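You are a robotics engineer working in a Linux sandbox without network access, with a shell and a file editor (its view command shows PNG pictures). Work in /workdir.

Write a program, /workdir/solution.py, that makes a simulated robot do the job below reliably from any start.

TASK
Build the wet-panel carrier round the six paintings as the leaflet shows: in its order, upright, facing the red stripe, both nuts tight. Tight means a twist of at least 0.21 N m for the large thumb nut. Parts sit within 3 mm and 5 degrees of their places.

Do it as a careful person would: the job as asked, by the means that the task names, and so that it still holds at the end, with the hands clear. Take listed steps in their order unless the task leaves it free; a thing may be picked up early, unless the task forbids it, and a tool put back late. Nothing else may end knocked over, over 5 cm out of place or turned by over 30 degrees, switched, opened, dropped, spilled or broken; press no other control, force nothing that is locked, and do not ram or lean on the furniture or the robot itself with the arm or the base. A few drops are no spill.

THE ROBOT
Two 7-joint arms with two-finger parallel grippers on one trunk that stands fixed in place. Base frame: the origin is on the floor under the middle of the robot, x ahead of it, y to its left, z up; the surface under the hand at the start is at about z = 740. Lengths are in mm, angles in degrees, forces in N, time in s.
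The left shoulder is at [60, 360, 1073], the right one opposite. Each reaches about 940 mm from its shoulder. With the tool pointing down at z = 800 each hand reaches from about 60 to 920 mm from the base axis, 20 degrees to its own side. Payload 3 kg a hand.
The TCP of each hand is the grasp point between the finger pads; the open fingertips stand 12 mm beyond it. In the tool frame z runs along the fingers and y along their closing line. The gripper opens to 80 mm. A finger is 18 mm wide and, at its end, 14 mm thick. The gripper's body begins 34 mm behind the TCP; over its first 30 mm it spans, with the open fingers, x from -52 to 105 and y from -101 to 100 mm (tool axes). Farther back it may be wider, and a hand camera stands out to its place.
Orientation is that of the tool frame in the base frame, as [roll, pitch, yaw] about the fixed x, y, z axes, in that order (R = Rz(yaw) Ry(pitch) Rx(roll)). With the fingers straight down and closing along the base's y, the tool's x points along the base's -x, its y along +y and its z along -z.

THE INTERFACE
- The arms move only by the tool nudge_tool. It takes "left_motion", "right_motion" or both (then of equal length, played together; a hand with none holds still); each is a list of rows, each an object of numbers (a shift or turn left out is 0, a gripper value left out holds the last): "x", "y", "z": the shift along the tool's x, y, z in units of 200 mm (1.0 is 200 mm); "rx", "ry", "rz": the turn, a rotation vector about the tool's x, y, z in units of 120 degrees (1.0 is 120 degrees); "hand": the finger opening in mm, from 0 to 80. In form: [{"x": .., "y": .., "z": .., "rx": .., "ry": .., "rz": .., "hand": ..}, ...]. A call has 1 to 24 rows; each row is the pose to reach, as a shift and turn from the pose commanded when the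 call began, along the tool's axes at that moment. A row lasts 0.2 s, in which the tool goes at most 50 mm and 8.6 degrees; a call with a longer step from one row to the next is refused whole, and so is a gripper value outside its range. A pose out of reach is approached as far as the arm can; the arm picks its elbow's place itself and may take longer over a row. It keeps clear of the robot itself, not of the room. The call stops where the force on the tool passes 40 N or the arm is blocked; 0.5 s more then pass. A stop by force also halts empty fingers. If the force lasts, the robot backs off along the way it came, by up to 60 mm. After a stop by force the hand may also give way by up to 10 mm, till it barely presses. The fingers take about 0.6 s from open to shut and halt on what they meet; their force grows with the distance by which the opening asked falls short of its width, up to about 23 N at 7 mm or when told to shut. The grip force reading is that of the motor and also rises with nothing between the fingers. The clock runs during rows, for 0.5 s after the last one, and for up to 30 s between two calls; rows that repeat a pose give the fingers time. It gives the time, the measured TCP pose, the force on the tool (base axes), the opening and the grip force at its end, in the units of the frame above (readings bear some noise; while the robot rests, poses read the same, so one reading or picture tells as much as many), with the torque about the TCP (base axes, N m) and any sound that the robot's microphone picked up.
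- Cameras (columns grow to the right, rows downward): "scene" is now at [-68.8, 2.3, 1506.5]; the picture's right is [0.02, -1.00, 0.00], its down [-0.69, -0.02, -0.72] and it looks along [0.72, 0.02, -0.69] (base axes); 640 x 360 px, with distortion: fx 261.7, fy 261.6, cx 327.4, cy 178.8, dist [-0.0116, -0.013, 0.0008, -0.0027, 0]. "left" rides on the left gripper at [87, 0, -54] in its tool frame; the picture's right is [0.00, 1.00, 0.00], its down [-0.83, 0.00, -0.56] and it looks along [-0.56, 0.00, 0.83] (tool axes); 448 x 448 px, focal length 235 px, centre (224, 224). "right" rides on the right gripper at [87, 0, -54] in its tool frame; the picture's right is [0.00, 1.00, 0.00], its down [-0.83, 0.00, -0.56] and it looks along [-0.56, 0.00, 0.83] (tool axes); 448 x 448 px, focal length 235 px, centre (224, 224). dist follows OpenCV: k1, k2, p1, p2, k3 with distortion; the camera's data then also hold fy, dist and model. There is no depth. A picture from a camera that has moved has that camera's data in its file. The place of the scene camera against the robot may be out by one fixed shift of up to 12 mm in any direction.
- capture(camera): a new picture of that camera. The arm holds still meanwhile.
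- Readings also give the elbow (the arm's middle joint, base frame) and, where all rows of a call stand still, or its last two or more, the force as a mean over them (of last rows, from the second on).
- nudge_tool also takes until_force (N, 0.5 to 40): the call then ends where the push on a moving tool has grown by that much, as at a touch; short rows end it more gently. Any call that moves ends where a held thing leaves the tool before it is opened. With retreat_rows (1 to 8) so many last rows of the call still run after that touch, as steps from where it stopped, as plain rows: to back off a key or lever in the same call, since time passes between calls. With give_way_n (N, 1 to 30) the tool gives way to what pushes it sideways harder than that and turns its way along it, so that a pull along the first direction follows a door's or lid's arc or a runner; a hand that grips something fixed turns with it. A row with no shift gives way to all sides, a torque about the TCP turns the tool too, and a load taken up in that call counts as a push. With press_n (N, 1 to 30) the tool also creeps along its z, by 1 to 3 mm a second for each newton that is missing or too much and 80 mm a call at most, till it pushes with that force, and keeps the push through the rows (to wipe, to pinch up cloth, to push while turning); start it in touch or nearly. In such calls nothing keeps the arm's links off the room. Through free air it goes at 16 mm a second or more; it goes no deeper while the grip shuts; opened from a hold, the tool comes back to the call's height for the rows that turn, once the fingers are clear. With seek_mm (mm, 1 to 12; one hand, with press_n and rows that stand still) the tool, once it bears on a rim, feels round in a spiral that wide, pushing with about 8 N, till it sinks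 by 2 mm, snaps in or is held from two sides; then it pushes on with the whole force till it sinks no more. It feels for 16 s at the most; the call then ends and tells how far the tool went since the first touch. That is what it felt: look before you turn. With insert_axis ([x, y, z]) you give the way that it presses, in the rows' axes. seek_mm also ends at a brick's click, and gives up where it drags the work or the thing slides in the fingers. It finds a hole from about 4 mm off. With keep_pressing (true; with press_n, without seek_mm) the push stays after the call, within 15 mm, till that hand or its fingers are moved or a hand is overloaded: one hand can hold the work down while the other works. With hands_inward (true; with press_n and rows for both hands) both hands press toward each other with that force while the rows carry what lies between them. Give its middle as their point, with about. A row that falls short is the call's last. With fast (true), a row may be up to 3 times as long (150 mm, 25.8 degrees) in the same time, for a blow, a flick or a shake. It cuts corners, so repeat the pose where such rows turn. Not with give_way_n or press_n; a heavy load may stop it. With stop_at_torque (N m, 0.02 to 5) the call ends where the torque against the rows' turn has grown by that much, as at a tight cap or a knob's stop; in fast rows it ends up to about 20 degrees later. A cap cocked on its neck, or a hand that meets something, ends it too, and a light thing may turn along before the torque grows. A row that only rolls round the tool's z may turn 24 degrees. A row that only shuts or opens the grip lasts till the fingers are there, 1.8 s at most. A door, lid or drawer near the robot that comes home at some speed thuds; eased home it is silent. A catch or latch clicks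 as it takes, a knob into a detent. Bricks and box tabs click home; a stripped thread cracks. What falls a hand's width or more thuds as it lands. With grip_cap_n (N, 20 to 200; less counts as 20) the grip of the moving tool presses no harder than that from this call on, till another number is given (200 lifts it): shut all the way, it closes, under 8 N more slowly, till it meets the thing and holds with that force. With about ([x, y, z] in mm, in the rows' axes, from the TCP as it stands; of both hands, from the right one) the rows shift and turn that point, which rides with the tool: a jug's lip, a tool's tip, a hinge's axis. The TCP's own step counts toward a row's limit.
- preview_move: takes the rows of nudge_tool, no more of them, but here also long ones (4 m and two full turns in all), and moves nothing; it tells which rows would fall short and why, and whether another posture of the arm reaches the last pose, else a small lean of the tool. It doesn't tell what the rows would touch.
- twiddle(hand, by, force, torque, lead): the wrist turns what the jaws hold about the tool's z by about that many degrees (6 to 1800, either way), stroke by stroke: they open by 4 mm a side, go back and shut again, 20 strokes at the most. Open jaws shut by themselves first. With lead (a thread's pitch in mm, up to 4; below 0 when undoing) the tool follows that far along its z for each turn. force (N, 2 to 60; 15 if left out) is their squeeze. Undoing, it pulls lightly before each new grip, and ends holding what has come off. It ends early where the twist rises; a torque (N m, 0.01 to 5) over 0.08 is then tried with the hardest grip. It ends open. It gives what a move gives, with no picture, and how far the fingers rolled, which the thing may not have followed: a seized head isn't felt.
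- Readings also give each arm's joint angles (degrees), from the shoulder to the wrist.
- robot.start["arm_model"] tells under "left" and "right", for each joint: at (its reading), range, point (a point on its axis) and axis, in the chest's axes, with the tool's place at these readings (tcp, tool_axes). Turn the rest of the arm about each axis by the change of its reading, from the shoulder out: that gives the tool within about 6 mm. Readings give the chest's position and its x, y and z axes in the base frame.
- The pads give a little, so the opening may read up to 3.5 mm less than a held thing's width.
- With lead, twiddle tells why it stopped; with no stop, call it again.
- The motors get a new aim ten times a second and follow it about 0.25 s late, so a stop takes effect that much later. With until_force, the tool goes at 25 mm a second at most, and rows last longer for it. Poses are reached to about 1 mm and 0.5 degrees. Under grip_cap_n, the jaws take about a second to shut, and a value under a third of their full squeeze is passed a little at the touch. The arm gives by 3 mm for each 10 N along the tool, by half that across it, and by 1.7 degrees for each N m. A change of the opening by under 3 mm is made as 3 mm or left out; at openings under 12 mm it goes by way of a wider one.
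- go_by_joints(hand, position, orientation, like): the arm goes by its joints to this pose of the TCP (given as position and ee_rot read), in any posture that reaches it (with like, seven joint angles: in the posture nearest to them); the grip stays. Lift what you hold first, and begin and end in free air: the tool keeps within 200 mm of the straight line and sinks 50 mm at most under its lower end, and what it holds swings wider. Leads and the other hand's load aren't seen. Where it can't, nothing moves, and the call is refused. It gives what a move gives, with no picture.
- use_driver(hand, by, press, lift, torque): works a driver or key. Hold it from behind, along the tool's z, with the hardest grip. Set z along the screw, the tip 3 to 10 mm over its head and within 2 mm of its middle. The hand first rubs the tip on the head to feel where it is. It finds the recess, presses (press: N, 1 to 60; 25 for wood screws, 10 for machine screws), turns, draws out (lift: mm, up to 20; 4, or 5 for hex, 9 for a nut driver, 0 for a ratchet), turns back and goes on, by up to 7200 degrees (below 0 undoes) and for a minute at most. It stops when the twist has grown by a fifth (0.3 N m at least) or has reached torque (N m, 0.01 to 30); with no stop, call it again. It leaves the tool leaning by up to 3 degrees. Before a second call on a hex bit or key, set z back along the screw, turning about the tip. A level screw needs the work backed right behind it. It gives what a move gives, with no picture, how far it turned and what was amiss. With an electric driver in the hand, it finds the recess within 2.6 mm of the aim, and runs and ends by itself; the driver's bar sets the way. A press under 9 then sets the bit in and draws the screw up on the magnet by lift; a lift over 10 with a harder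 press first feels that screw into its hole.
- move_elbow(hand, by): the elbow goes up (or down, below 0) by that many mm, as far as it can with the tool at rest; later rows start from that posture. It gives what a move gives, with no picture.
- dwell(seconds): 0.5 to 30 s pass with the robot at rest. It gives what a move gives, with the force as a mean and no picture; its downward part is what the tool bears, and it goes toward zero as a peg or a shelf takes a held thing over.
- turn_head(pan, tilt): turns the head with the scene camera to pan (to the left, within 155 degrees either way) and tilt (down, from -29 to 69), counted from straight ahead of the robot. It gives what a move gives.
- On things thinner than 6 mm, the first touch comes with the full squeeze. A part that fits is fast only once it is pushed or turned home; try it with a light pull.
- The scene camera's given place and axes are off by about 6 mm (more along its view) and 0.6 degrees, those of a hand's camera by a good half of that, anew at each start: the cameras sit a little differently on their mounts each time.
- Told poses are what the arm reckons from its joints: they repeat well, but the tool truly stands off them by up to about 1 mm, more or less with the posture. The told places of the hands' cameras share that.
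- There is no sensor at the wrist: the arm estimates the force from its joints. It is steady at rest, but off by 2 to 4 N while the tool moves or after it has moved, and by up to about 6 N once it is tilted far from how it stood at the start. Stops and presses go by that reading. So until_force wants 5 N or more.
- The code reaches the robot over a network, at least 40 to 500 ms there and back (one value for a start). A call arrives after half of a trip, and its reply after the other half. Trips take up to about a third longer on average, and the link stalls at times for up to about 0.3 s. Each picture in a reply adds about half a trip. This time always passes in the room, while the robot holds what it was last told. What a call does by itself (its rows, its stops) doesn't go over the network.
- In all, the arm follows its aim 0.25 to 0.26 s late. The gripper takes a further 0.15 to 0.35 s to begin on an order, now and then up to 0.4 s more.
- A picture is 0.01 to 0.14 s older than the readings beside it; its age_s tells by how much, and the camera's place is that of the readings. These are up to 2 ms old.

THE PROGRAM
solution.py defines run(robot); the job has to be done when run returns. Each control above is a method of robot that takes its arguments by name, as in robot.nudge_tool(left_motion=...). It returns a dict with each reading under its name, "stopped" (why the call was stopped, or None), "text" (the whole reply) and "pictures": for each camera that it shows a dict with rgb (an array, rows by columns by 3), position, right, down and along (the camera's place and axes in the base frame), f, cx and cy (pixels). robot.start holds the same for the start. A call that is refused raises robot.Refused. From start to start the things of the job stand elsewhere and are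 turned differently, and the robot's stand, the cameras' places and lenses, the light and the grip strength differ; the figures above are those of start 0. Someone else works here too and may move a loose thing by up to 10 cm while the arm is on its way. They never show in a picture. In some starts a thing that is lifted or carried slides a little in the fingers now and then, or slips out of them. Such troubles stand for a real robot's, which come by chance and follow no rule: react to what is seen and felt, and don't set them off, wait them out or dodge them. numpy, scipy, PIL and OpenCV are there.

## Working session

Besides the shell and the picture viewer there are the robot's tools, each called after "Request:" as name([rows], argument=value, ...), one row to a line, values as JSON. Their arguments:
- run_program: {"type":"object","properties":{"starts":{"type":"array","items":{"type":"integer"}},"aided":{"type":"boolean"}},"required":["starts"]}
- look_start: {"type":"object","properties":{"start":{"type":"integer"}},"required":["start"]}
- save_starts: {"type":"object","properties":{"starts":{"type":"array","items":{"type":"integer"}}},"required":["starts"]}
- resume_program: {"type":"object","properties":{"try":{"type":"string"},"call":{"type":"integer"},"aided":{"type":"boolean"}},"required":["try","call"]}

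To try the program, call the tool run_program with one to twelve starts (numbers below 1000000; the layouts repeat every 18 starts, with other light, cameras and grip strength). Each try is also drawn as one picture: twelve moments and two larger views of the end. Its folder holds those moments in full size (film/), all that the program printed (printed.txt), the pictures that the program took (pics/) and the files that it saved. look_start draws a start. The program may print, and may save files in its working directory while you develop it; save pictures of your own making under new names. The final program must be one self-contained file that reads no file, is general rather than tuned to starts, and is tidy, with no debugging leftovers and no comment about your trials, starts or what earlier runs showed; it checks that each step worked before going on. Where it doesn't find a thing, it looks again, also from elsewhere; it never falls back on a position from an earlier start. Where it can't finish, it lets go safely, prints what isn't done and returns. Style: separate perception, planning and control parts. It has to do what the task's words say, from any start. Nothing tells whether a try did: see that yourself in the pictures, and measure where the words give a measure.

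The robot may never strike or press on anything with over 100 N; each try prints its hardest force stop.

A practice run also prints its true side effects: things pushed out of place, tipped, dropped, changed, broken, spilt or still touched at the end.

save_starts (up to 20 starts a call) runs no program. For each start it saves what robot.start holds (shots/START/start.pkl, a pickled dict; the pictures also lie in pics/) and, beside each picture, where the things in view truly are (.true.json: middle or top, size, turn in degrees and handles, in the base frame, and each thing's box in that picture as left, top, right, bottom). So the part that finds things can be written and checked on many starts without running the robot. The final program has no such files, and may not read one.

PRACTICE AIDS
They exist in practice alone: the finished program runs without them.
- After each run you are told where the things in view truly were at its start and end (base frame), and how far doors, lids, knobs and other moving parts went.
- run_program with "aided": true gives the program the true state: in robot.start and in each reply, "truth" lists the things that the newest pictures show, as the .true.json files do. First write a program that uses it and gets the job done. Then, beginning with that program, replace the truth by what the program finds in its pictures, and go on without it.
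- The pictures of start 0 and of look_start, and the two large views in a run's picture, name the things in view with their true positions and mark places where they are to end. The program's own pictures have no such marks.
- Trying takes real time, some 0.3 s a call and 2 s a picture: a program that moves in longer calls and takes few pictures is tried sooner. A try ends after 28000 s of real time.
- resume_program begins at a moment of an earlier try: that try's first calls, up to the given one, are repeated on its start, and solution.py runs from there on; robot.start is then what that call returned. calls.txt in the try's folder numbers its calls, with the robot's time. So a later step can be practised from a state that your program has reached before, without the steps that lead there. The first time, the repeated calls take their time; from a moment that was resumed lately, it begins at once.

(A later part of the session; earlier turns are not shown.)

```bash
cd /workdir; cat src/d_geometry.py src/f_control.py
```

```text
# =====================================================================================
# Planning: reach and clearance
# =====================================================================================

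SIDE = {"left": 1.0, "right": -1.0}
DOWN = np.diag([-1.0, 1.0, -1.0, 1.0])


def tool_pose(x, y, z, yaw=0.0, lean=0.0):
    """A tool that points down. At yaw 0 its camera looks along x; a lean lowers the camera's side."""
    return frame(x, y, z, yaw, -lean) @ DOWN


PARK = {hand: tool_pose(330, 620 * SIDE[hand], 1100) for hand in HANDS}


def shoulder(hand):
    return np.array([60.0, 360.0 * SIDE[hand], 1073.0])


def swing_and_yaw(hand, pose):
    """The tool's lean as a rotation vector, and its yaw counted the way round that the wrist allows."""
    axis = np.cross(-Z, pose[:3, 2])
    swing = unit(axis + 1e-12) * np.degrees(np.arctan2(np.linalg.norm(axis), -pose[2, 2]))
    yaw = yaw_of(from_twist(np.r_[0, 0, 0, -swing]) @ pose @ DOWN)
    away = pose[:3, 3] - shoulder(hand)
    middle = np.degrees(np.arctan2(away[1], away[0])) - 45 * SIDE[hand]
    return swing, middle + wrap(yaw - middle)


def forearm(hand, pose):
    """The wrist's middle and the way from it to the flange, with the elbow up."""
    along = pose[:3, 2]
    flange = pose[:3, 3] - 207 * along
    heading = unit((flange - shoulder(hand)) * [1, 1, 0]) - 0.45 * Z
    outward = unit(heading - (heading @ along) * along)
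    return flange - 88 * outward, outward, unit(heading)


def reach_left(hand, pose):
    """How much is to spare at the nearest of the arm's limits, in mm; a degree of a joint counts as 3.

    A stretched arm rolls its tool farther than the wrist alone can, by swinging its elbow aside.
    """
    wrist, outward, heading = forearm(hand, pose)
    along = pose[:3, 2]
    stretch = np.linalg.norm(wrist - shoulder(hand))
    roll = np.degrees(np.arctan2(-pose[:3, 1] @ outward, -pose[:3, 0] @ outward))
    bend = np.degrees(np.arccos(heading @ along))
    beyond = abs(wrap(roll + 45 * SIDE[hand])) - 160
    rolling = min(max(stretch - 470, 0) / 6, 24) - beyond
    return min(719 - stretch - 1.5 * max(beyond, 0), stretch - 230, 3 * rolling, 3 * (bend - 12))


def blend(hand, start, end, share):
    """A pose on the straight way between two poses of a tool."""
    (swing0, yaw0), (swing1, yaw1) = swing_and_yaw(hand, start), swing_and_yaw(hand, end)
    if np.linalg.norm(to_twist(inverse(start) @ end)[3:]) < 25:
        yaw1 = yaw0 + wrap(yaw1 - yaw0)
    place = start[:3, 3] + share * (end[:3, 3] - start[:3, 3])
    return from_twist(np.r_[place, swing0 + share * (swing1 - swing0)]) @ frame(yaw=yaw0 + share * (yaw1 - yaw0)) @ DOWN


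def way(hand, poses, step, turn):
    """Poses along the given ones, at most a step and a turn apart; the first is left out."""
    result = []
    for start, end in zip(poses, poses[1:]):
        sample = np.abs(to_twist(inverse(start) @ blend(hand, start, end, 0.01))) * 100
        count = int(np.ceil(max(np.linalg.norm(sample[:3]) / step, np.linalg.norm(sample[3:]) / turn, 1e-3)))
        result += [blend(hand, start, end, (k + 1) / count) for k in range(count)]
    return result


class Linkage:
    """The joints of one arm."""

    def __init__(self, model, chest):
        self.at, self.limits = np.array(model["at"]), np.array(model["range"])
        self.points, self.axes = apply(chest, model["point"]), unit(np.array(model["axis"]) @ chest[:3, :3].T)
        tool = np.eye(4)
        tool[:3, :3], tool[:3, 3] = Rotation.from_matrix(np.transpose(model["tool_axes"])).as_matrix(), model["tcp"]
        self.tool = chest @ tool

    def forward(self, angles):
        """The tool's pose at these joint angles, and its shift and turn for a degree of each joint."""
        turns = Rotation.from_rotvec(self.axes * (angles - self.at)[:, None], degrees=True).as_matrix()
        chain, points, axes = np.eye(4), [], []
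        for turn, point, axis in zip(turns, self.points, self.axes):
            points.append(apply(chain, point))
            axes.append(chain[:3, :3] @ axis)
            chain = chain @ np.r_[np.c_[turn, point - turn @ point], [[0, 0, 0, 1]]]
        pose = chain @ self.tool
        return pose, np.c_[np.radians(np.cross(axes, pose[:3, 3] - np.array(points))), axes].T

    def easy_posture(self, hand, pose):
        """The joint angles for a pose, with the elbow as nearly above the line from shoulder to wrist as the roll allows."""
        angles = np.array([0.0, 10, 0, 115, 0, 55, 0])
        for goal in way(hand, [self.forward(angles)[0], pose], 150.0, 25.0) + [pose] * 4:
            self._approach(angles, goal, fixed=2)
        excess = angles[6] - np.clip(angles[6], self.limits[6, 0] + 1, self.limits[6, 1] - 1)
        for share in [1 / 8] * 8 + [0] * 3 if excess else []:
            angles[6] -= share * excess
            self._approach(angles, pose, fixed=6)
        return np.clip(angles, *self.limits.T)

    def _approach(self, angles, goal, fixed):
        now, rates = self.forward(angles)
        miss = np.r_[goal[:3, 3] - now[:3, 3], to_twist(goal @ inverse(now))[3:]]
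        rates[:, fixed] = 0
        angles += np.linalg.solve(rates.T @ rates + 0.001 * np.eye(7), rates.T @ miss)


class Solids:
    """Boxes placed in the room."""

    def __init__(self, placed):
        placed = list(placed) or [(frame(z=-1000), np.zeros((1, 2, 3)))]
        self.middle = np.concatenate([apply(pose, boxes.mean(1)) for pose, boxes in placed])
        self.half = np.concatenate([(boxes[:, 1] - boxes[:, 0]) / 2 for _, boxes in placed])
        self.axes = np.concatenate([np.tile(pose[:3, :3].T, (len(boxes), 1, 1)) for pose, boxes in placed])

    @classmethod
    def of_parts(cls, parts, tools=None):
        return cls((part.world(tools), part.shape.hull) for part in parts)

    def lowest(self):
        return (self.middle[:, 2] - (np.abs(self.axes[:, :, 2]) * self.half).sum(1)).min()

    def gap_to(self, other, enough=60.0):
        """The gap to other solids, never taken too large and no larger than enough; below 0 they overlap."""
        offset = other.middle[None] - self.middle[:, None]
        radii = np.linalg.norm(self.half, axis=1)[:, None] + np.linalg.norm(other.half, axis=1)
        i, j = np.nonzero(np.linalg.norm(offset, axis=2) < radii + enough)
        if not len(i):
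            return enough
        mine, theirs = self.axes[i], other.axes[j]
        crossed = np.cross(mine[:, :, None], theirs[:, None]).reshape(-1, 9, 3)
        size = np.linalg.norm(crossed, axis=2, keepdims=True)
        tests = np.concatenate([mine, theirs, crossed / np.maximum(size, 1e-3)], axis=1)
        spans = [(np.abs(tests @ axes.transpose(0, 2, 1)) * half[:, None]).sum(2)
                 for axes, half in ((mine, self.half[i]), (theirs, other.half[j]))]
        apart = np.abs((tests * offset[i, j][:, None]).sum(2)) - spans[0] - spans[1]
        apart[:, 6:][size[..., 0] < 1e-3] = -1e3
        return min(apart.max(1).min(), enough)


def arm_boxes(hand, pose):
    """The wrist and the forearm, roughly."""
    wrist = forearm(hand, pose)[0]
    line = wrist - shoulder(hand)
    length = np.clip(np.linalg.norm(line), 200, 718)
    ahead = (length ** 2 + 327 ** 2 - 393 ** 2) / (2 * length)
    rise = np.arctan2(line[2], np.hypot(*line[:2])) - np.arctan2(np.sqrt(327 ** 2 - ahead ** 2), length - ahead)
    link = frame(*wrist, np.degrees(np.arctan2(line[1], line[0])), -np.degrees(rise))
    return [(pose, np.array([[(-50, -50, -290), (50, 50, -215)]], float)),
            (link, np.array([[(-393, -70, -55), (55, 70, 55)]], float))]


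def other(hand):
    return HANDS[1 - HANDS.index(hand)]


class Room:
    """What one hand, and what it holds, has to keep clear of."""

    def __init__(self, hand, parts, tools, gaps, neighbours=None):
        """neighbours are the poses of the other hand to reckon with; its present one if left out."""
        self.hand, self.gap = hand, gaps[hand]
        self.load = [part for part in parts if part.holder == hand]
        self.things = Solids.of_parts([part for part in parts if part.holder is None])
        second, placed = other(hand), []
        for pose in [tools[second]] if neighbours is None else neighbours:
            placed += [(pose, finger_boxes(gaps[second])), (pose, PALM_BOXES)] + arm_boxes(second, pose)
            placed += [(part.world({second: pose}), part.shape.hull) for part in parts if part.holder == second]
        self.neighbour = Solids(placed)

    def spare(self, pose, gap=None, loaded=True):
        """The room left at a pose from the things, from the other arm less a margin, and from the well-known table."""
        placed = [(pose, finger_boxes(self.gap if gap is None else gap)), (pose, PALM_BOXES)]
        placed += [(part.world({self.hand: pose}), part.shape.hull) for part in self.load if loaded]
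        solids = Solids(placed + arm_boxes(self.hand, pose))
        height = solids.lowest() - TABLE
        return min(solids.gap_to(self.things), solids.gap_to(self.neighbour) - 10, 10 * height, height + 10)

    def clear(self, poses, wanted):
        return all(self.spare(pose) >= wanted for pose in poses)

    def routes(self, start, goal, linkage, angles):
        """Ways to a goal over the top of things, the lowest first: a rise, a swing and a descent.

        Each is given as the two poses aloft and the joint angles to swing to, or None for a straight swing.
        """
        near = min(self.spare(start) - 2, self.spare(goal) - 2, 15.0)
        for margin, by_joints in ((35.0, True), (25.0, False), (12.0, True), (5.0, False)):
            for height in np.arange(min(start[2, 3], goal[2, 3]), 1200, 40):
                first, last = self._aloft(start, height), self._aloft(goal, height)
                posture = linkage.easy_posture(self.hand, last) if by_joints else None
                if by_joints:
                    shares = np.linspace(0, 1, int(np.abs(posture - angles).max() / 4) + 3)
                    leaving = angles + linkage.easy_posture(self.hand, first) - linkage.easy_posture(self.hand, start)
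                    swing = [linkage.forward(leaving + share * (posture - leaving))[0] for share in shares]
                else:
                    swing = way(self.hand, [first, last], 25.0, 10.0)
                ends = way(self.hand, [start, first], 15.0, 10.0) + way(self.hand, [goal, last], 15.0, 10.0)
                if self.clear(swing, margin) and self.clear(ends, min(near, margin)):
                    yield first, last, posture
                    break

    def _aloft(self, pose, height):
        """The pose raised to a height and, if need be, drawn in toward the shoulder."""
        pose = raised(pose, max(height - pose[2, 3], 0))
        line = forearm(self.hand, pose)[0] - shoulder(self.hand)
        return frame(*(-unit(line * [1, 1, 0]) * 1.2 * max(np.linalg.norm(line) - 712, 0))) @ pose


def look_pose(target, distance, heading, elevation):
    """The tool pose from which its camera looks at a point, with that heading and from that angle above."""
    pose = tool_pose(0, 0, 0, heading, 55.8 - elevation)
    eye = pose @ CAMERA_MOUNT
    pose[:3, 3] = np.asarray(target) - distance * eye[:3, 2] - eye[:3, 3]
    return pose


def viewpoints(room, target, headings, distances=(250, 300, 350), elevations=(32, 42, 55)):
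    """Tool poses from which the hand can look at a point, the best first; headings are the best ways to look."""
    choices = itertools.product(headings, (0, -18, 18, -36, 36), enumerate(distances), enumerate(elevations))
    for heading, off, (_, distance), (_, elevation) in sorted(choices, key=lambda c: abs(c[1]) / 20 + c[2][0] + c[3][0]):
        pose = look_pose(target, distance, heading + off, elevation)
        if reach_left(room.hand, pose) > 15 and pose[0, 3] > 280 and room.spare(pose, 80) > 20:
            yield pose


# =====================================================================================
# Control
# =====================================================================================

class Trouble(Exception):
    """A step didn't go as planned."""


class Missing(Trouble):
    """A thing isn't where it was last seen."""


class Arms:
    """Moves the two hands and keeps their latest readings."""

    ROWS = 22

    def __init__(self, robot):
        self.robot = robot
        self.cameras = {name: Camera(name) for name in HANDS}
        chest = np.eye(4)
        chest[:3, :3], chest[:3, 3] = np.transpose(robot.start["chest axes"]), robot.start["chest position"]
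        self.linkages = {hand: Linkage(robot.start["arm_model"][hand], chest) for hand in HANDS}
        self.aims = {}
        self._read(robot.start)

    def _read(self, reply):
        self.reply, self.stopped = reply, bool(reply.get("stopped"))
        self.tools = {hand: frame(*reply[hand + "_position"], *reply[hand + "_ee_rot"][::-1]) for hand in HANDS}
        self.gaps = {hand: reply[hand + "_finger_gap"] for hand in HANDS}
        self.angles = {hand: np.array(reply[hand + "_joint angles"], float) for hand in HANDS}
        self.forces = {hand: np.array(reply[hand + "_contact_force"], float) for hand in HANDS}
        for hand, tool in self.tools.items():
            miss = to_twist(inverse(self.aims.get(hand, tool)) @ tool)
            if hand not in self.aims or np.linalg.norm(miss[:3]) > 3 or np.linalg.norm(miss[3:]) > 1:
                self.aims[hand] = tool

    def _nudge(self, hand, poses, gap=None, **options):
        rows = []
        for pose in poses:
            values = to_twist(inverse(self.aims[hand]) @ pose) / [200, 200, 200, 120, 120, 120]
            rows.append(dict(zip(("x", "y", "z", "rx", "ry", "rz"), map(float, values))))
            if gap is not None:
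                rows[-1]["hand"] = float(gap)
        reply = self.robot.nudge_tool(**{hand + "_motion": rows}, **options)
        start, self.aims[hand] = self.aims[hand], poses[-1]
        self._read(reply)
        if self.stopped or "press_n" in options:
            self.aims[hand] = self.tools[hand]
        if self.stopped and "until_force" in options:
            line = poses[-1][:3, 3] - start[:3, 3]
            share = (self.tools[hand][:3, 3] - start[:3, 3]) @ line / max(line @ line, 1e-6)
            self.aims[hand] = blend(hand, start, poses[-1], np.clip(share, 0, 1))

    def follow(self, hand, poses, step=45.0, turn=7.5, gap=None, **options):
        """Takes the tool through the poses. False if a stop ended the move."""
        rows = way(hand, [self.aims[hand]] + list(poses), step, turn)
        for first in range(0, len(rows), self.ROWS):
            if first and self.aims[hand] is not rows[first - 1]:
                raise Trouble(f"the {hand} hand fell short")
            self._nudge(hand, rows[first:first + self.ROWS], gap, **options)
            if self.stopped:
                return False
        return True

    def move(self, hand, *poses, **options):
        """A move through free air, which has to arrive."""
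        if not self.follow(hand, poses, **options):
            raise Trouble(f"the {hand} hand was stopped on its way")
        if np.linalg.norm(self.tools[hand][:3, 3] - poses[-1][:3, 3]) > 6:
            raise Trouble(f"the {hand} hand fell short")

    def swing(self, hand, pose, posture):
        """A move by the joints. False if the robot refuses it."""
        angles = Rotation.from_matrix(pose[:3, :3]).as_euler("xyz", degrees=True)
        try:
            reply = self.robot.go_by_joints(hand=hand, position=pose[:3, 3].tolist(), orientation=angles.tolist(),
                                            like=posture.tolist())
        except self.robot.Refused:
            return False
        self.aims[hand] = pose
        self._read(reply)
        if self.stopped:
            raise Trouble(f"the {hand} hand was stopped on its way")
        return True

    def travel(self, room, goal, gap=None):
        """Takes a hand to a pose anywhere in its reach."""
        hand = room.hand
        if room.spare(goal, gap) < 0:
            raise Trouble(f"there is no room for the {hand} hand")
        if np.abs(to_twist(inverse(self.aims[hand]) @ goal) / [8, 8, 8, 1, 1, 1]).max() < 12:
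            if room.clear(way(hand, [self.aims[hand], goal], 15.0, 10.0), min(room.spare(goal) - 2, 15)):
                return self.move(hand, goal, gap=gap)
        for first, last, posture in room.routes(self.aims[hand], goal, self.linkages[hand], self.angles[hand]):
            if np.abs(first - self.aims[hand]).max() > 2:
                self.move(hand, first)
            if posture is None:
                self.move(hand, last)
            if posture is None or self.swing(hand, last, posture):
                return self.move(hand, goal, gap=gap)
        raise Trouble(f"the {hand} hand has no clear way")

    def feel(self, hand, pose, force=6.0, step=4.0):
        """Moves gently toward a pose. True if the tool met something first."""
        return not self.follow(hand, [pose], step=step, turn=2.0, until_force=force)

    def settle(self, hand, pose, point=(0, 0, 0), tolerance=0.25, tries=8):
        """Brings a point of the tool over its goal. The joints land in small steps, so the aim is varied till one fits."""
        aim = pose
        for attempt in range(tries):
            self.move(hand, raised(aim, 1.2 * (attempt % 2)), step=15.0, turn=3.0)
            miss = (apply(self.tools[hand], point) - apply(pose, point)) * [1, 1, 0]
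            if np.linalg.norm(miss) < tolerance:
                break
            aim = frame(*(-0.6 * miss)) @ aim
        self.aims[hand] = self.tools[hand]

    def press_down(self, hand, depth, force=8.0, step=1.5):
        """Lowers the tool by a depth, and follows where a chamfer leads it aside. Returns the depth left to go."""
        bottom = self.tools[hand][2, 3] - depth
        for _ in range(5):
            before = self.tools[hand][2, 3]
            if not self.feel(hand, raised(self.aims[hand], bottom - self.aims[hand][2, 3]), force, step):
                break
            if before - self.tools[hand][2, 3] < 0.7:
                break
            aside = (self.tools[hand][:3, 3] - self.aims[hand][:3, 3]) * [1, 1, 0]
            self.follow(hand, [frame(*aside) @ self.aims[hand]])
        return self.tools[hand][2, 3] - bottom

    def seek(self, hand):
        """Feels round for a hole while pressing lightly."""
        self._nudge(hand, [self.aims[hand]] * 3, press_n=6.0, seek_mm=5.0)

    def twiddle(self, hand, angle):
        """Screws what lies between the fingers down by an angle. True if the twist rose first."""
        self._read(self.robot.twiddle(hand=hand, by=angle, force=10.0, lead=1.0))
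        self.aims[hand] = self.tools[hand]
        return self.stopped

    def grip(self, hand, gap):
        self._nudge(hand, [self.aims[hand]], gap)
        return self.gaps[hand]

    def rest(self, seconds=0.5):
        self._read(self.robot.dwell(seconds=seconds))

    def picture(self, name):
        self.rest()
        picture = self.robot.capture(camera=name)["pictures"][name]
        return View(self.cameras[name], picture, self.tools, self.gaps)
```

```bash
cd /workdir; cat src/e_planning.py
```

```text
# =====================================================================================
# Planning: grips, places and the site to build on
# =====================================================================================

Grip = namedtuple("Grip", "cost end pose")
Choice = namedtuple("Choice", "cost hand part grip seat")
Chore = namedtuple("Chore", "part goal")
Stroke = namedtuple("Stroke", "hand grip side shift poses")

# For each kind: the opening to come with, the width between the pads, the opening to let go with, the
# lift that frees it, and the heights above its seat at which it goes in and at which it may be let go.
Handling = namedtuple("Handling", "opening width release lift entry drop")
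HANDLING = {
    "wall": Handling(44, 16, 30, 18, 14, 0),
    "guard": Handling(16, 4, 12, 22, 120, 35),
    "painting": Handling(24, 4, 12, 22, 120, 35),
    "bar": Handling(70, 48, 62, 12, 54, 0),
    "handle": Handling(34, 12.4, 26, 12, 42, 0),
    "nut": Handling(44, 27, 38, 12, 25, 7),
    "floor": Handling(36, 6, 30, 0, 0, 0),
}
SMALL = ("nut", "handle", "bar")

# The leaflet's steps: the name of the part, and its places on the floor, each with the poses that fill it.
LEAFLET = [("wall", [[frame(side * WALL_X, 0, FLOOR_TOP, 90 + 90 * side)] for side in (-1, 1)]),
           ("guard", [[frame(0, y, FLOOR_TOP, turn) for turn in (0, 180)] for y in GROOVE_Y[[0, -1]]])]
LEAFLET += [(colour + " painting", [[frame(0, y, FLOOR_TOP)]])
            for colour, y in zip(("purple", "blue", "green", "yellow", "orange", "red"), GROOVE_Y[1:])]
LEAFLET += [("bar", [[frame(0, 0, BAR_SEAT, turn) for turn in (0, 180)]]),
            ("handle", [[frame(0, 0, HANDLE_SEAT, turn) for turn in (0, 180)]]),
            ("nut", [[frame(side * ROD_X, 0, NUT_SEAT, turn) for turn in range(0, 360, 45)] for side in (-1, 1)])]


def grip_list(ends, *ways):
    """Grips from each end of a part. A way is a cost, a shift along the part, a height and a lean."""
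    return sorted((Grip(cost, end, frame(yaw=end) @ tool_pose(shift, 0, height, 0, lean))
                   for end in ends for cost, shift, height, lean in ways), key=lambda grip: grip.cost)


GRIPS = {
    "wall": grip_list((90, -90), (0, -36, 88, 0), (1, -50, 88, 0), (2, 36, 88, 0), (3, -27, 107, 0), (4, -45, 100, 15)),
    "guard": grip_list((0, 180), (0, 0, 22, -20), (1.5, 76, 33, -55), (2, 78, 35, -48), (3, 79, 38, -38)),
    "painting": grip_list((0, 180), (0, 0, 80, 0), (1, -20, 80, 0)),
    "bar": grip_list((0, 180), (0, -30, 13.5, 0), (0.5, -52, 13.5, 0), (0.5, -5, 13.5, 0), (1.5, 25, 13.5, 0),
                     (2, 52, 13.5, 0), (2, -48, 15.5, 15), (3, 45, 16.5, -30)),
    "handle": grip_list((0, 180), (0, -15, 46, 0), (0.5, 0, 46, 0), (1, -22, 46, 0), (1.5, 22, 46, 0), (2, -22, 46, 15)),
    "nut": grip_list(range(0, 360, 15), (0, 0, 14, 0), (2, -1, 16, 14), (2, 1, 16, -14), (4, 2, 17, -28)),
    "floor": grip_list(range(0, 360, 30), (0, 0, 143, 0), (1, 0, 143, -18), (2, 0, 143, -35), (2, 0, 150, 0)),
}
# Half the angle of one turn of a nut, and how far behind a drawn rod the floor's point of turning lies.
SWING = 44.0
TRAIL = 245.0


def middle_grip(grip):
    """The grip on a guard's middle that faces the same way as another grip."""
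    return next(middle for middle in GRIPS["guard"] if middle.end == grip.end)


def empty_room(hand, parts):
    return Room(hand, parts, PARK, {name: 80.0 for name in HANDS})


def strain(room, poses, opening, enough=12.0):
    """The cost of coming near the limits of reach and room at these poses; infinite beyond them."""
    reach = min(reach_left(room.hand, pose) for pose in poses)
    if reach < 4:
        return np.inf
    spare = min(room.spare(pose, opening, loaded=False) for pose in poses)
    return np.inf if spare < 2 else (max(24 - reach, 0) / 10) ** 2 + (max(enough - spare, 0) / 5) ** 2


def backed(tool):
    """The pose from which a hand looks before it takes a thing, and to which it draws back afterwards."""
    return raised(tool @ frame(z=-25), 35)


def taking_poses(pose, grip, kind):
    tool = pose @ grip.pose
    return [tool, tool @ frame(z=-25), raised(tool, HANDLING[kind].lift + 15)]


def seating_strain(room, kind, grip, floor, seat):
    """The cost of bringing a part to its seat with a grip."""
    handling = HANDLING[kind]
    if floor is None:
        return strain(room, taking_poses(seat, grip, kind), handling.release)
    tool = floor @ seat @ (middle_grip(grip) if kind == "guard" else grip).pose
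    return strain(room, [raised(tool, height) for height in (handling.drop, handling.entry)], handling.release, 4.0)


def choose(parts, part, seats, floor=None, moved=None):
    """The best hand, grip and seat for a part. The seats count from the floor's pose, or else lie on the table.

    moved is a holder that goes along with the part.
    """
    best = Choice(np.inf, None, part, None, None)
    for hand in HANDS:
        room = empty_room(hand, [thing for thing in parts if not thing.rides_on(moved or part)])
        bias = np.linalg.norm(part.world()[:3, 3] - shoulder(hand)) / 2000
        for grip in GRIPS[part.kind]:
            if grip.cost + bias >= best.cost:
                break
            cost = grip.cost + bias + strain(room, taking_poses(part.world(), grip, part.kind), HANDLING[part.kind].opening)
            for seat in seats:
                total = cost + seating_strain(room, part.kind, grip, floor, seat) if cost < best.cost else np.inf
                if total < best.cost:
                    best = Choice(total, hand, part, grip, seat)
    return best


def of_kind(parts, *kinds):
    return [part for part in parts if part.kind in kinds]


def floor_of(parts):
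    return of_kind(parts, "floor")[0]


def open_steps(parts):
    """The leaflet's steps that are still to do: the parts that are left for each, and its empty places."""
    floor = floor_of(parts)
    for name, places in LEAFLET:
        named = [part for part in parts if part.name == name]
        empty = [seats for seats in places
                 if not any(part.parent is floor and np.linalg.norm((part.pose - seats[0])[:2, 3]) < 8 for part in named)]
        if empty:
            yield [part for part in named if part.parent is not floor], empty


def pairing(parts, left, places):
    """The cheapest way to share out the places of a step among the parts that are left for it."""
    floor = floor_of(parts).pose
    ways = [[choose(parts, part, seats, floor) for part, seats in zip(order, places)] for order in itertools.permutations(left)]
    return min(ways, key=lambda choices: sum(min(choice.cost, 1000) for choice in choices))


def next_choice(parts, left, places):
    return min(pairing(parts, left, places), key=lambda choice: choice.cost)


def turning_choice(parts, side):
    """The cost, the hand and the yaw on the floor about which it can turn a nut to and fro."""
    floor, answers = floor_of(parts).pose, []
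    for hand, yaw in itertools.product(HANDS, (0, 180)):
        poses = [floor @ tool_pose(side * ROD_X, 0, NUT_SEAT + 20, yaw + turn) for turn in (-SWING, 0, SWING)]
        answers.append((strain(empty_room(hand, of_kind(parts, "leaflet")), poses, 38)
                        - min(reach_left(hand, pose) for pose in poses) / 2000, hand, yaw))
    return min(answers)


def rehearse(parts):
    """Puts the walls and panels among these parts in their places. Returns the cost, and the hand's boxes at the grips."""
    total, boxes = sum(turning_choice(parts, side)[0] for side in (-1, 1)), []
    while total < np.inf:
        left, places = next(open_steps(parts), ([], []))
        if not left or left[0].kind in SMALL:
            break
        choice = next_choice(parts, left, places)
        total += choice.cost
        if choice.hand:
            taking = choice.part.world() @ choice.grip.pose
            boxes += [(taking, PALM_BOXES), (taking, finger_boxes(HANDLING[choice.part.kind].opening))]
            choice.part.parent, choice.part.pose = floor_of(parts), choice.seat
    return total, boxes


def loose(parts):
    """The small parts that lie on the table."""
    return [part for part in of_kind(parts, *SMALL) if part.parent is None]


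def footprints(parts, base, poses):
    """The boxes of a thing on the table and of all that it bears, at each of the poses."""
    return [(pose @ inverse(base.pose) @ part.world(), part.shape.hull) for pose in poses for part in parts if part.rides_on(base)]


def lies_in(area, part, pose):
    """Whether a part keeps to the area, save for a rim so narrow that it would stand firm at a table's edge."""
    corners = apply(pose, box_corners(np.array(part.shape.bounds)) * 0.8)[:, :2]
    return bool((corners >= area[0]).all() and (corners <= area[1]).all())


def perch(parts, area, choice):
    """A free place on the table where a guard can stand while the fingers slide from its corner to its middle, or None."""
    guard, room = choice.part, empty_room(choice.hand, [part for part in parts if part is not choice.part])
    start, corner, middle = guard.world(), choice.grip.pose, middle_grip(choice.grip).pose
    grid = itertools.product(np.arange(area[0][0], area[1][0], 15), np.arange(area[0][1], area[1][1], 30), range(-90, 91, 15))
    spots = sorted((np.hypot(x - start[0, 3], y - start[1, 3]) / 200 + abs(turn) / 60, x, y, turn) for x, y, turn in grid)
    best = (np.inf, None)
    for cost, x, y, turn in spots:
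        spot = frame(x, y, TABLE, yaw_of(start) + turn)
        if cost > best[0]:
            break
        if lies_in(area, guard, spot) and Solids([(spot, guard.shape.hull)]).gap_to(room.things) > 20:
            poses = [spot @ corner, blend(choice.hand, spot @ corner, spot @ middle, 0.5), spot @ middle]
            cost += strain(room, poses + [raised(pose, 40) for pose in poses[::2]], HANDLING["guard"].opening, 20.0)
            best = min(best, (cost, spot), key=lambda answer: answer[0])
    return best[1]


def rack_goal(parts, rack):
    """Where a rack has to be drawn to, across its paintings' faces, for all of them to be in reach; None if they are."""
    def reach(pose):
        return min((max(min(reach_left(hand, tool) for tool in taking_poses(pose @ part.pose, grip, "painting"))
                        for hand in HANDS for grip in GRIPS["painting"])
                    for part in of_kind(parts, "painting") if part.parent is rack), default=np.inf)

    poses = [rack.pose @ frame(y=shift) for shift in sorted(range(-150, 151, 5), key=abs)]
    return None if reach(rack.pose) > 8 else next((pose for pose in poses if reach(pose) > 24), None)


def rods_of(floor):
    return apply(floor, [(-ROD_X, 0, 0), (ROD_X, 0, 0)])


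def site_miss(floor, site):
    return np.linalg.norm(rods_of(floor) - rods_of(site), axis=1)


def drawn(floor, side, shift):
    """The floor's poses while one of its rods is drawn by a shift; it follows like a trailer."""
    rod, tail = apply(floor, [(side * ROD_X, 0, 0), (side * (ROD_X - TRAIL), 0, 0)])
    count, poses = int(np.linalg.norm(shift) / 12) + 1, []
    for _ in range(count):
        rod = rod + shift / count
        ahead = unit(rod - tail)
        tail = rod - TRAIL * ahead
        poses.append(frame(*(rod - ROD_X * ahead), np.degrees(np.arctan2(side * ahead[1], side * ahead[0]))))
    return poses


def next_stroke(parts, floor, site):
    """The pull at a rod that takes the floor from this pose nearest to its site; None if no rod can be held."""
    options = []
    for side, miss in zip((-1, 1), rods_of(site) - rods_of(floor)):
        shift = miss * min(1, 55 / max(abs(miss @ floor[:3, 1]), 1), 130 / max(np.linalg.norm(miss), 1))
        poses = drawn(floor, side, shift)
        options.append((np.linalg.norm(site_miss(poses[-1], site)), side, shift, poses))
    others = [part for part in parts if not part.rides_on(floor_of(parts))]
    for left, side, shift, poses in sorted(options, key=lambda option: option[0]):
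        if left > np.linalg.norm(site_miss(floor, site)) - 3:
            break
        best = (np.inf, None, None)
        for hand in HANDS:
            room = empty_room(hand, others)
            for grip in GRIPS["floor"]:
                tool = floor @ frame(side * ROD_X) @ grip.pose
                cost = grip.cost + np.linalg.norm(tool[:3, 3] - shoulder(hand)) / 2000 + abs(wrap(grip.end - 90 - 90 * side)) / 400
                if cost < best[0]:
                    cost += strain(room, [tool, backed(tool), frame(*shift) @ tool], HANDLING["floor"].opening)
                    best = min(best, (cost, hand, frame(side * ROD_X) @ grip.pose), key=lambda answer: answer[0])
        if best[1]:
            return Stroke(best[1], best[2], side, shift, poses)
    return None


def floor_way(parts, site, fixed):
    """The number of strokes and the floor's poses on its way to a site, clear of the fixed solids; None if there is none."""
    floor = floor_of(parts)
    poses, wanted = [floor.pose], min(Solids(footprints(parts, floor, [floor.pose])).gap_to(fixed) - 2, 12)
    for count in range(9):
        if site_miss(poses[-1], site).max() < 7:
            return count, poses[1:] + [site] * (count > 0)
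        stroke = next_stroke(parts, poses[-1], site)
        if stroke is None or Solids(footprints(parts, floor, stroke.poses)).gap_to(fixed) < wanted:
            break
        poses += stroke.poses
    return None


def likely_sites(parts, area, fixed):
    """Poses of the floor at which both hands reach all over it, with a rough cost; the cheapest first."""
    floor, small = floor_of(parts), [Solids.of_parts([part]) for part in loose(parts)]
    sites = [(0.0, floor.pose)]
    for dx, dy, turn in itertools.product(range(-220, 101, 20), range(-200, 201, 25), (0, -12, 12, -25, 25, -40, 40)):
        site = frame(dx, dy) @ floor.pose @ frame(yaw=turn)
        reach = min(max(reach_left(hand, site @ tool_pose(0, y, 230, yaw)) for yaw in (0, 180)) for hand in HANDS for y in (-45, 45))
        if reach > 4 and lies_in(area, floor, site) and site_miss(floor.pose, site).max() > 15:
            solids = Solids(footprints(parts, floor, [site]))
            if solids.gap_to(fixed) > 14:
                sites.append((2 + site_miss(floor.pose, site).sum() / 80 + 3 * (max(24 - reach, 0) / 10) ** 2
                              + sum(3 * (solids.gap_to(part) < 12) for part in small), site))
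    return sorted(sites, key=lambda entry: entry[0])


def later_cost(built, part):
    """The cost of taking a small part to the place that falls to it, once the parts that come before it are in theirs."""
    there = list(built)
    for left, places in open_steps(built):
        if part in left:
            return next(choice.cost for choice in pairing(there, left, places) if choice.part is part)
        for thing, seats in zip(left, places):
            there[there.index(thing)] = Part(thing.kind, seats[0], floor_of(built))


def free_spot(now, built, index, area, keep_out):
    """A pose on the table to which a small part can be put now, and from where it can be taken later."""
    part, twin = now[index], built[index]
    others = Solids.of_parts([thing for thing in now if thing is not part])
    grid = itertools.product(np.arange(area[0][0], area[1][0], 14), np.arange(area[0][1], area[1][1], 25))
    spots = [frame(x, y, TABLE, yaw) for x, y in grid for yaw in ([0] if part.kind == "nut" else (90, 60, 120, 0))]
    best, tried = (np.inf, None), []
    for spot in sorted(spots, key=lambda spot: np.linalg.norm(spot[:3, 3] - part.pose[:3, 3])):
        solids = Solids([(spot, part.shape.hull)])
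        gap = min(solids.gap_to(keep_out), solids.gap_to(others)) if lies_in(area, part, spot) else 0
        if gap < 16:
            continue
        twin.pose = spot
        cost = later_cost(built, twin) + max(30 - gap, 0) / 10
        if cost < best[0]:
            cost += choose(now, part, [spot, spot @ frame(yaw=180)]).cost - first_cost(now, part)
        best = min(best, (cost, spot), key=lambda answer: answer[0])
        tried.append(cost)
        if best[0] < 1.2 + len(tried) / 25:
            break
    twin.pose = part.pose
    return best[1]


def first_cost(parts, part):
    """The cost of taking a part from where it is."""
    return choose(parts, part, [part.world()]).cost


def clearing(parts, area, goals, sweep):
    """What it costs to build with the floor and the racks at their goals, and the small parts to put aside first."""
    now, swept = copy.deepcopy(parts), Solids(sweep)
    in_way = [part for part in loose(now) if Solids.of_parts([part]).gap_to(swept) < 10]
    for absent in (in_way, loose(now)):
        built = copy.deepcopy(now)
        for part, goal in goals:
            built[parts.index(part)].pose = goal
        cost, boxes = rehearse([twin for part, twin in zip(now, built) if part not in absent])
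        if cost < np.inf:
            break
    else:
        return np.inf, []
    hands, chores = Solids(boxes), []
    keep_out = Solids(sweep + boxes + footprints(built, floor_of(built), [floor_of(built).pose]))
    for _ in range(6):
        costs = {index: later_cost(built, built[index]) for index, part in enumerate(now) if part in loose(now)}
        troubled = [index for index in costs if costs[index] > 6 or now[index] in in_way
                    or Solids.of_parts([now[index]]).gap_to(hands) < 2]
        if not troubled:
            return cost + sum(costs.values()) + 3 * len(chores), chores
        movable = (index for index in troubled if first_cost(now, now[index]) < np.inf)
        index, spot = next(((index, spot) for index in movable for spot in [free_spot(now, built, index, area, keep_out)]
                            if spot is not None), (None, None))
        if spot is None:
            break
        now[index].pose = built[index].pose = spot
        in_way = [part for part in in_way if part is not now[index]]
        chores.append(Chore(parts[index], spot))
    return np.inf, []


def feasible(parts):
    """Whether all the open steps can be done with things as they stand."""
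    built = copy.deepcopy(parts)
    return rehearse(built)[0] < np.inf and all(later_cost(built, part) < np.inf for part in loose(built))


def preparation(parts, area):
    """The chores that bring everything within reach: small parts aside, the floor to its site, the racks nearer.

    None if no way is found.
    """
    floor = floor_of(parts)
    pulls = [Chore(rack, goal) for rack in of_kind(parts, "rack") for goal in [rack_goal(parts, rack)] if goal is not None]
    rack_sweep = [box for rack, goal in pulls for box in footprints(parts, rack, [rack.pose, goal])]
    fixed = Solids(rack_sweep + [(part.world(), part.shape.hull) for part in parts
                                 if not part.rides_on(floor) and part.kind not in SMALL])
    best, rehearsed = (np.inf, None), 0
    for rough, site in likely_sites(parts, area, fixed):
        if rough > best[0] or rehearsed >= (8 if best[1] else 40):
            break
        found = floor_way(parts, site, fixed)
        if found is None:
            continue
        count, poses = found
        drags = [Chore(floor, site)] * (count > 0) + pulls
        cost, chores = clearing(parts, area, drags, rack_sweep + footprints(parts, floor, poses))
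        DEBUG.append(("site", rough, site, count, cost, len(chores)))  #dbg
        best = min(best, (cost + 1.5 * count, chores + drags if cost < np.inf else None), key=lambda answer: answer[0])
        rehearsed += 1
    return best[1]
```

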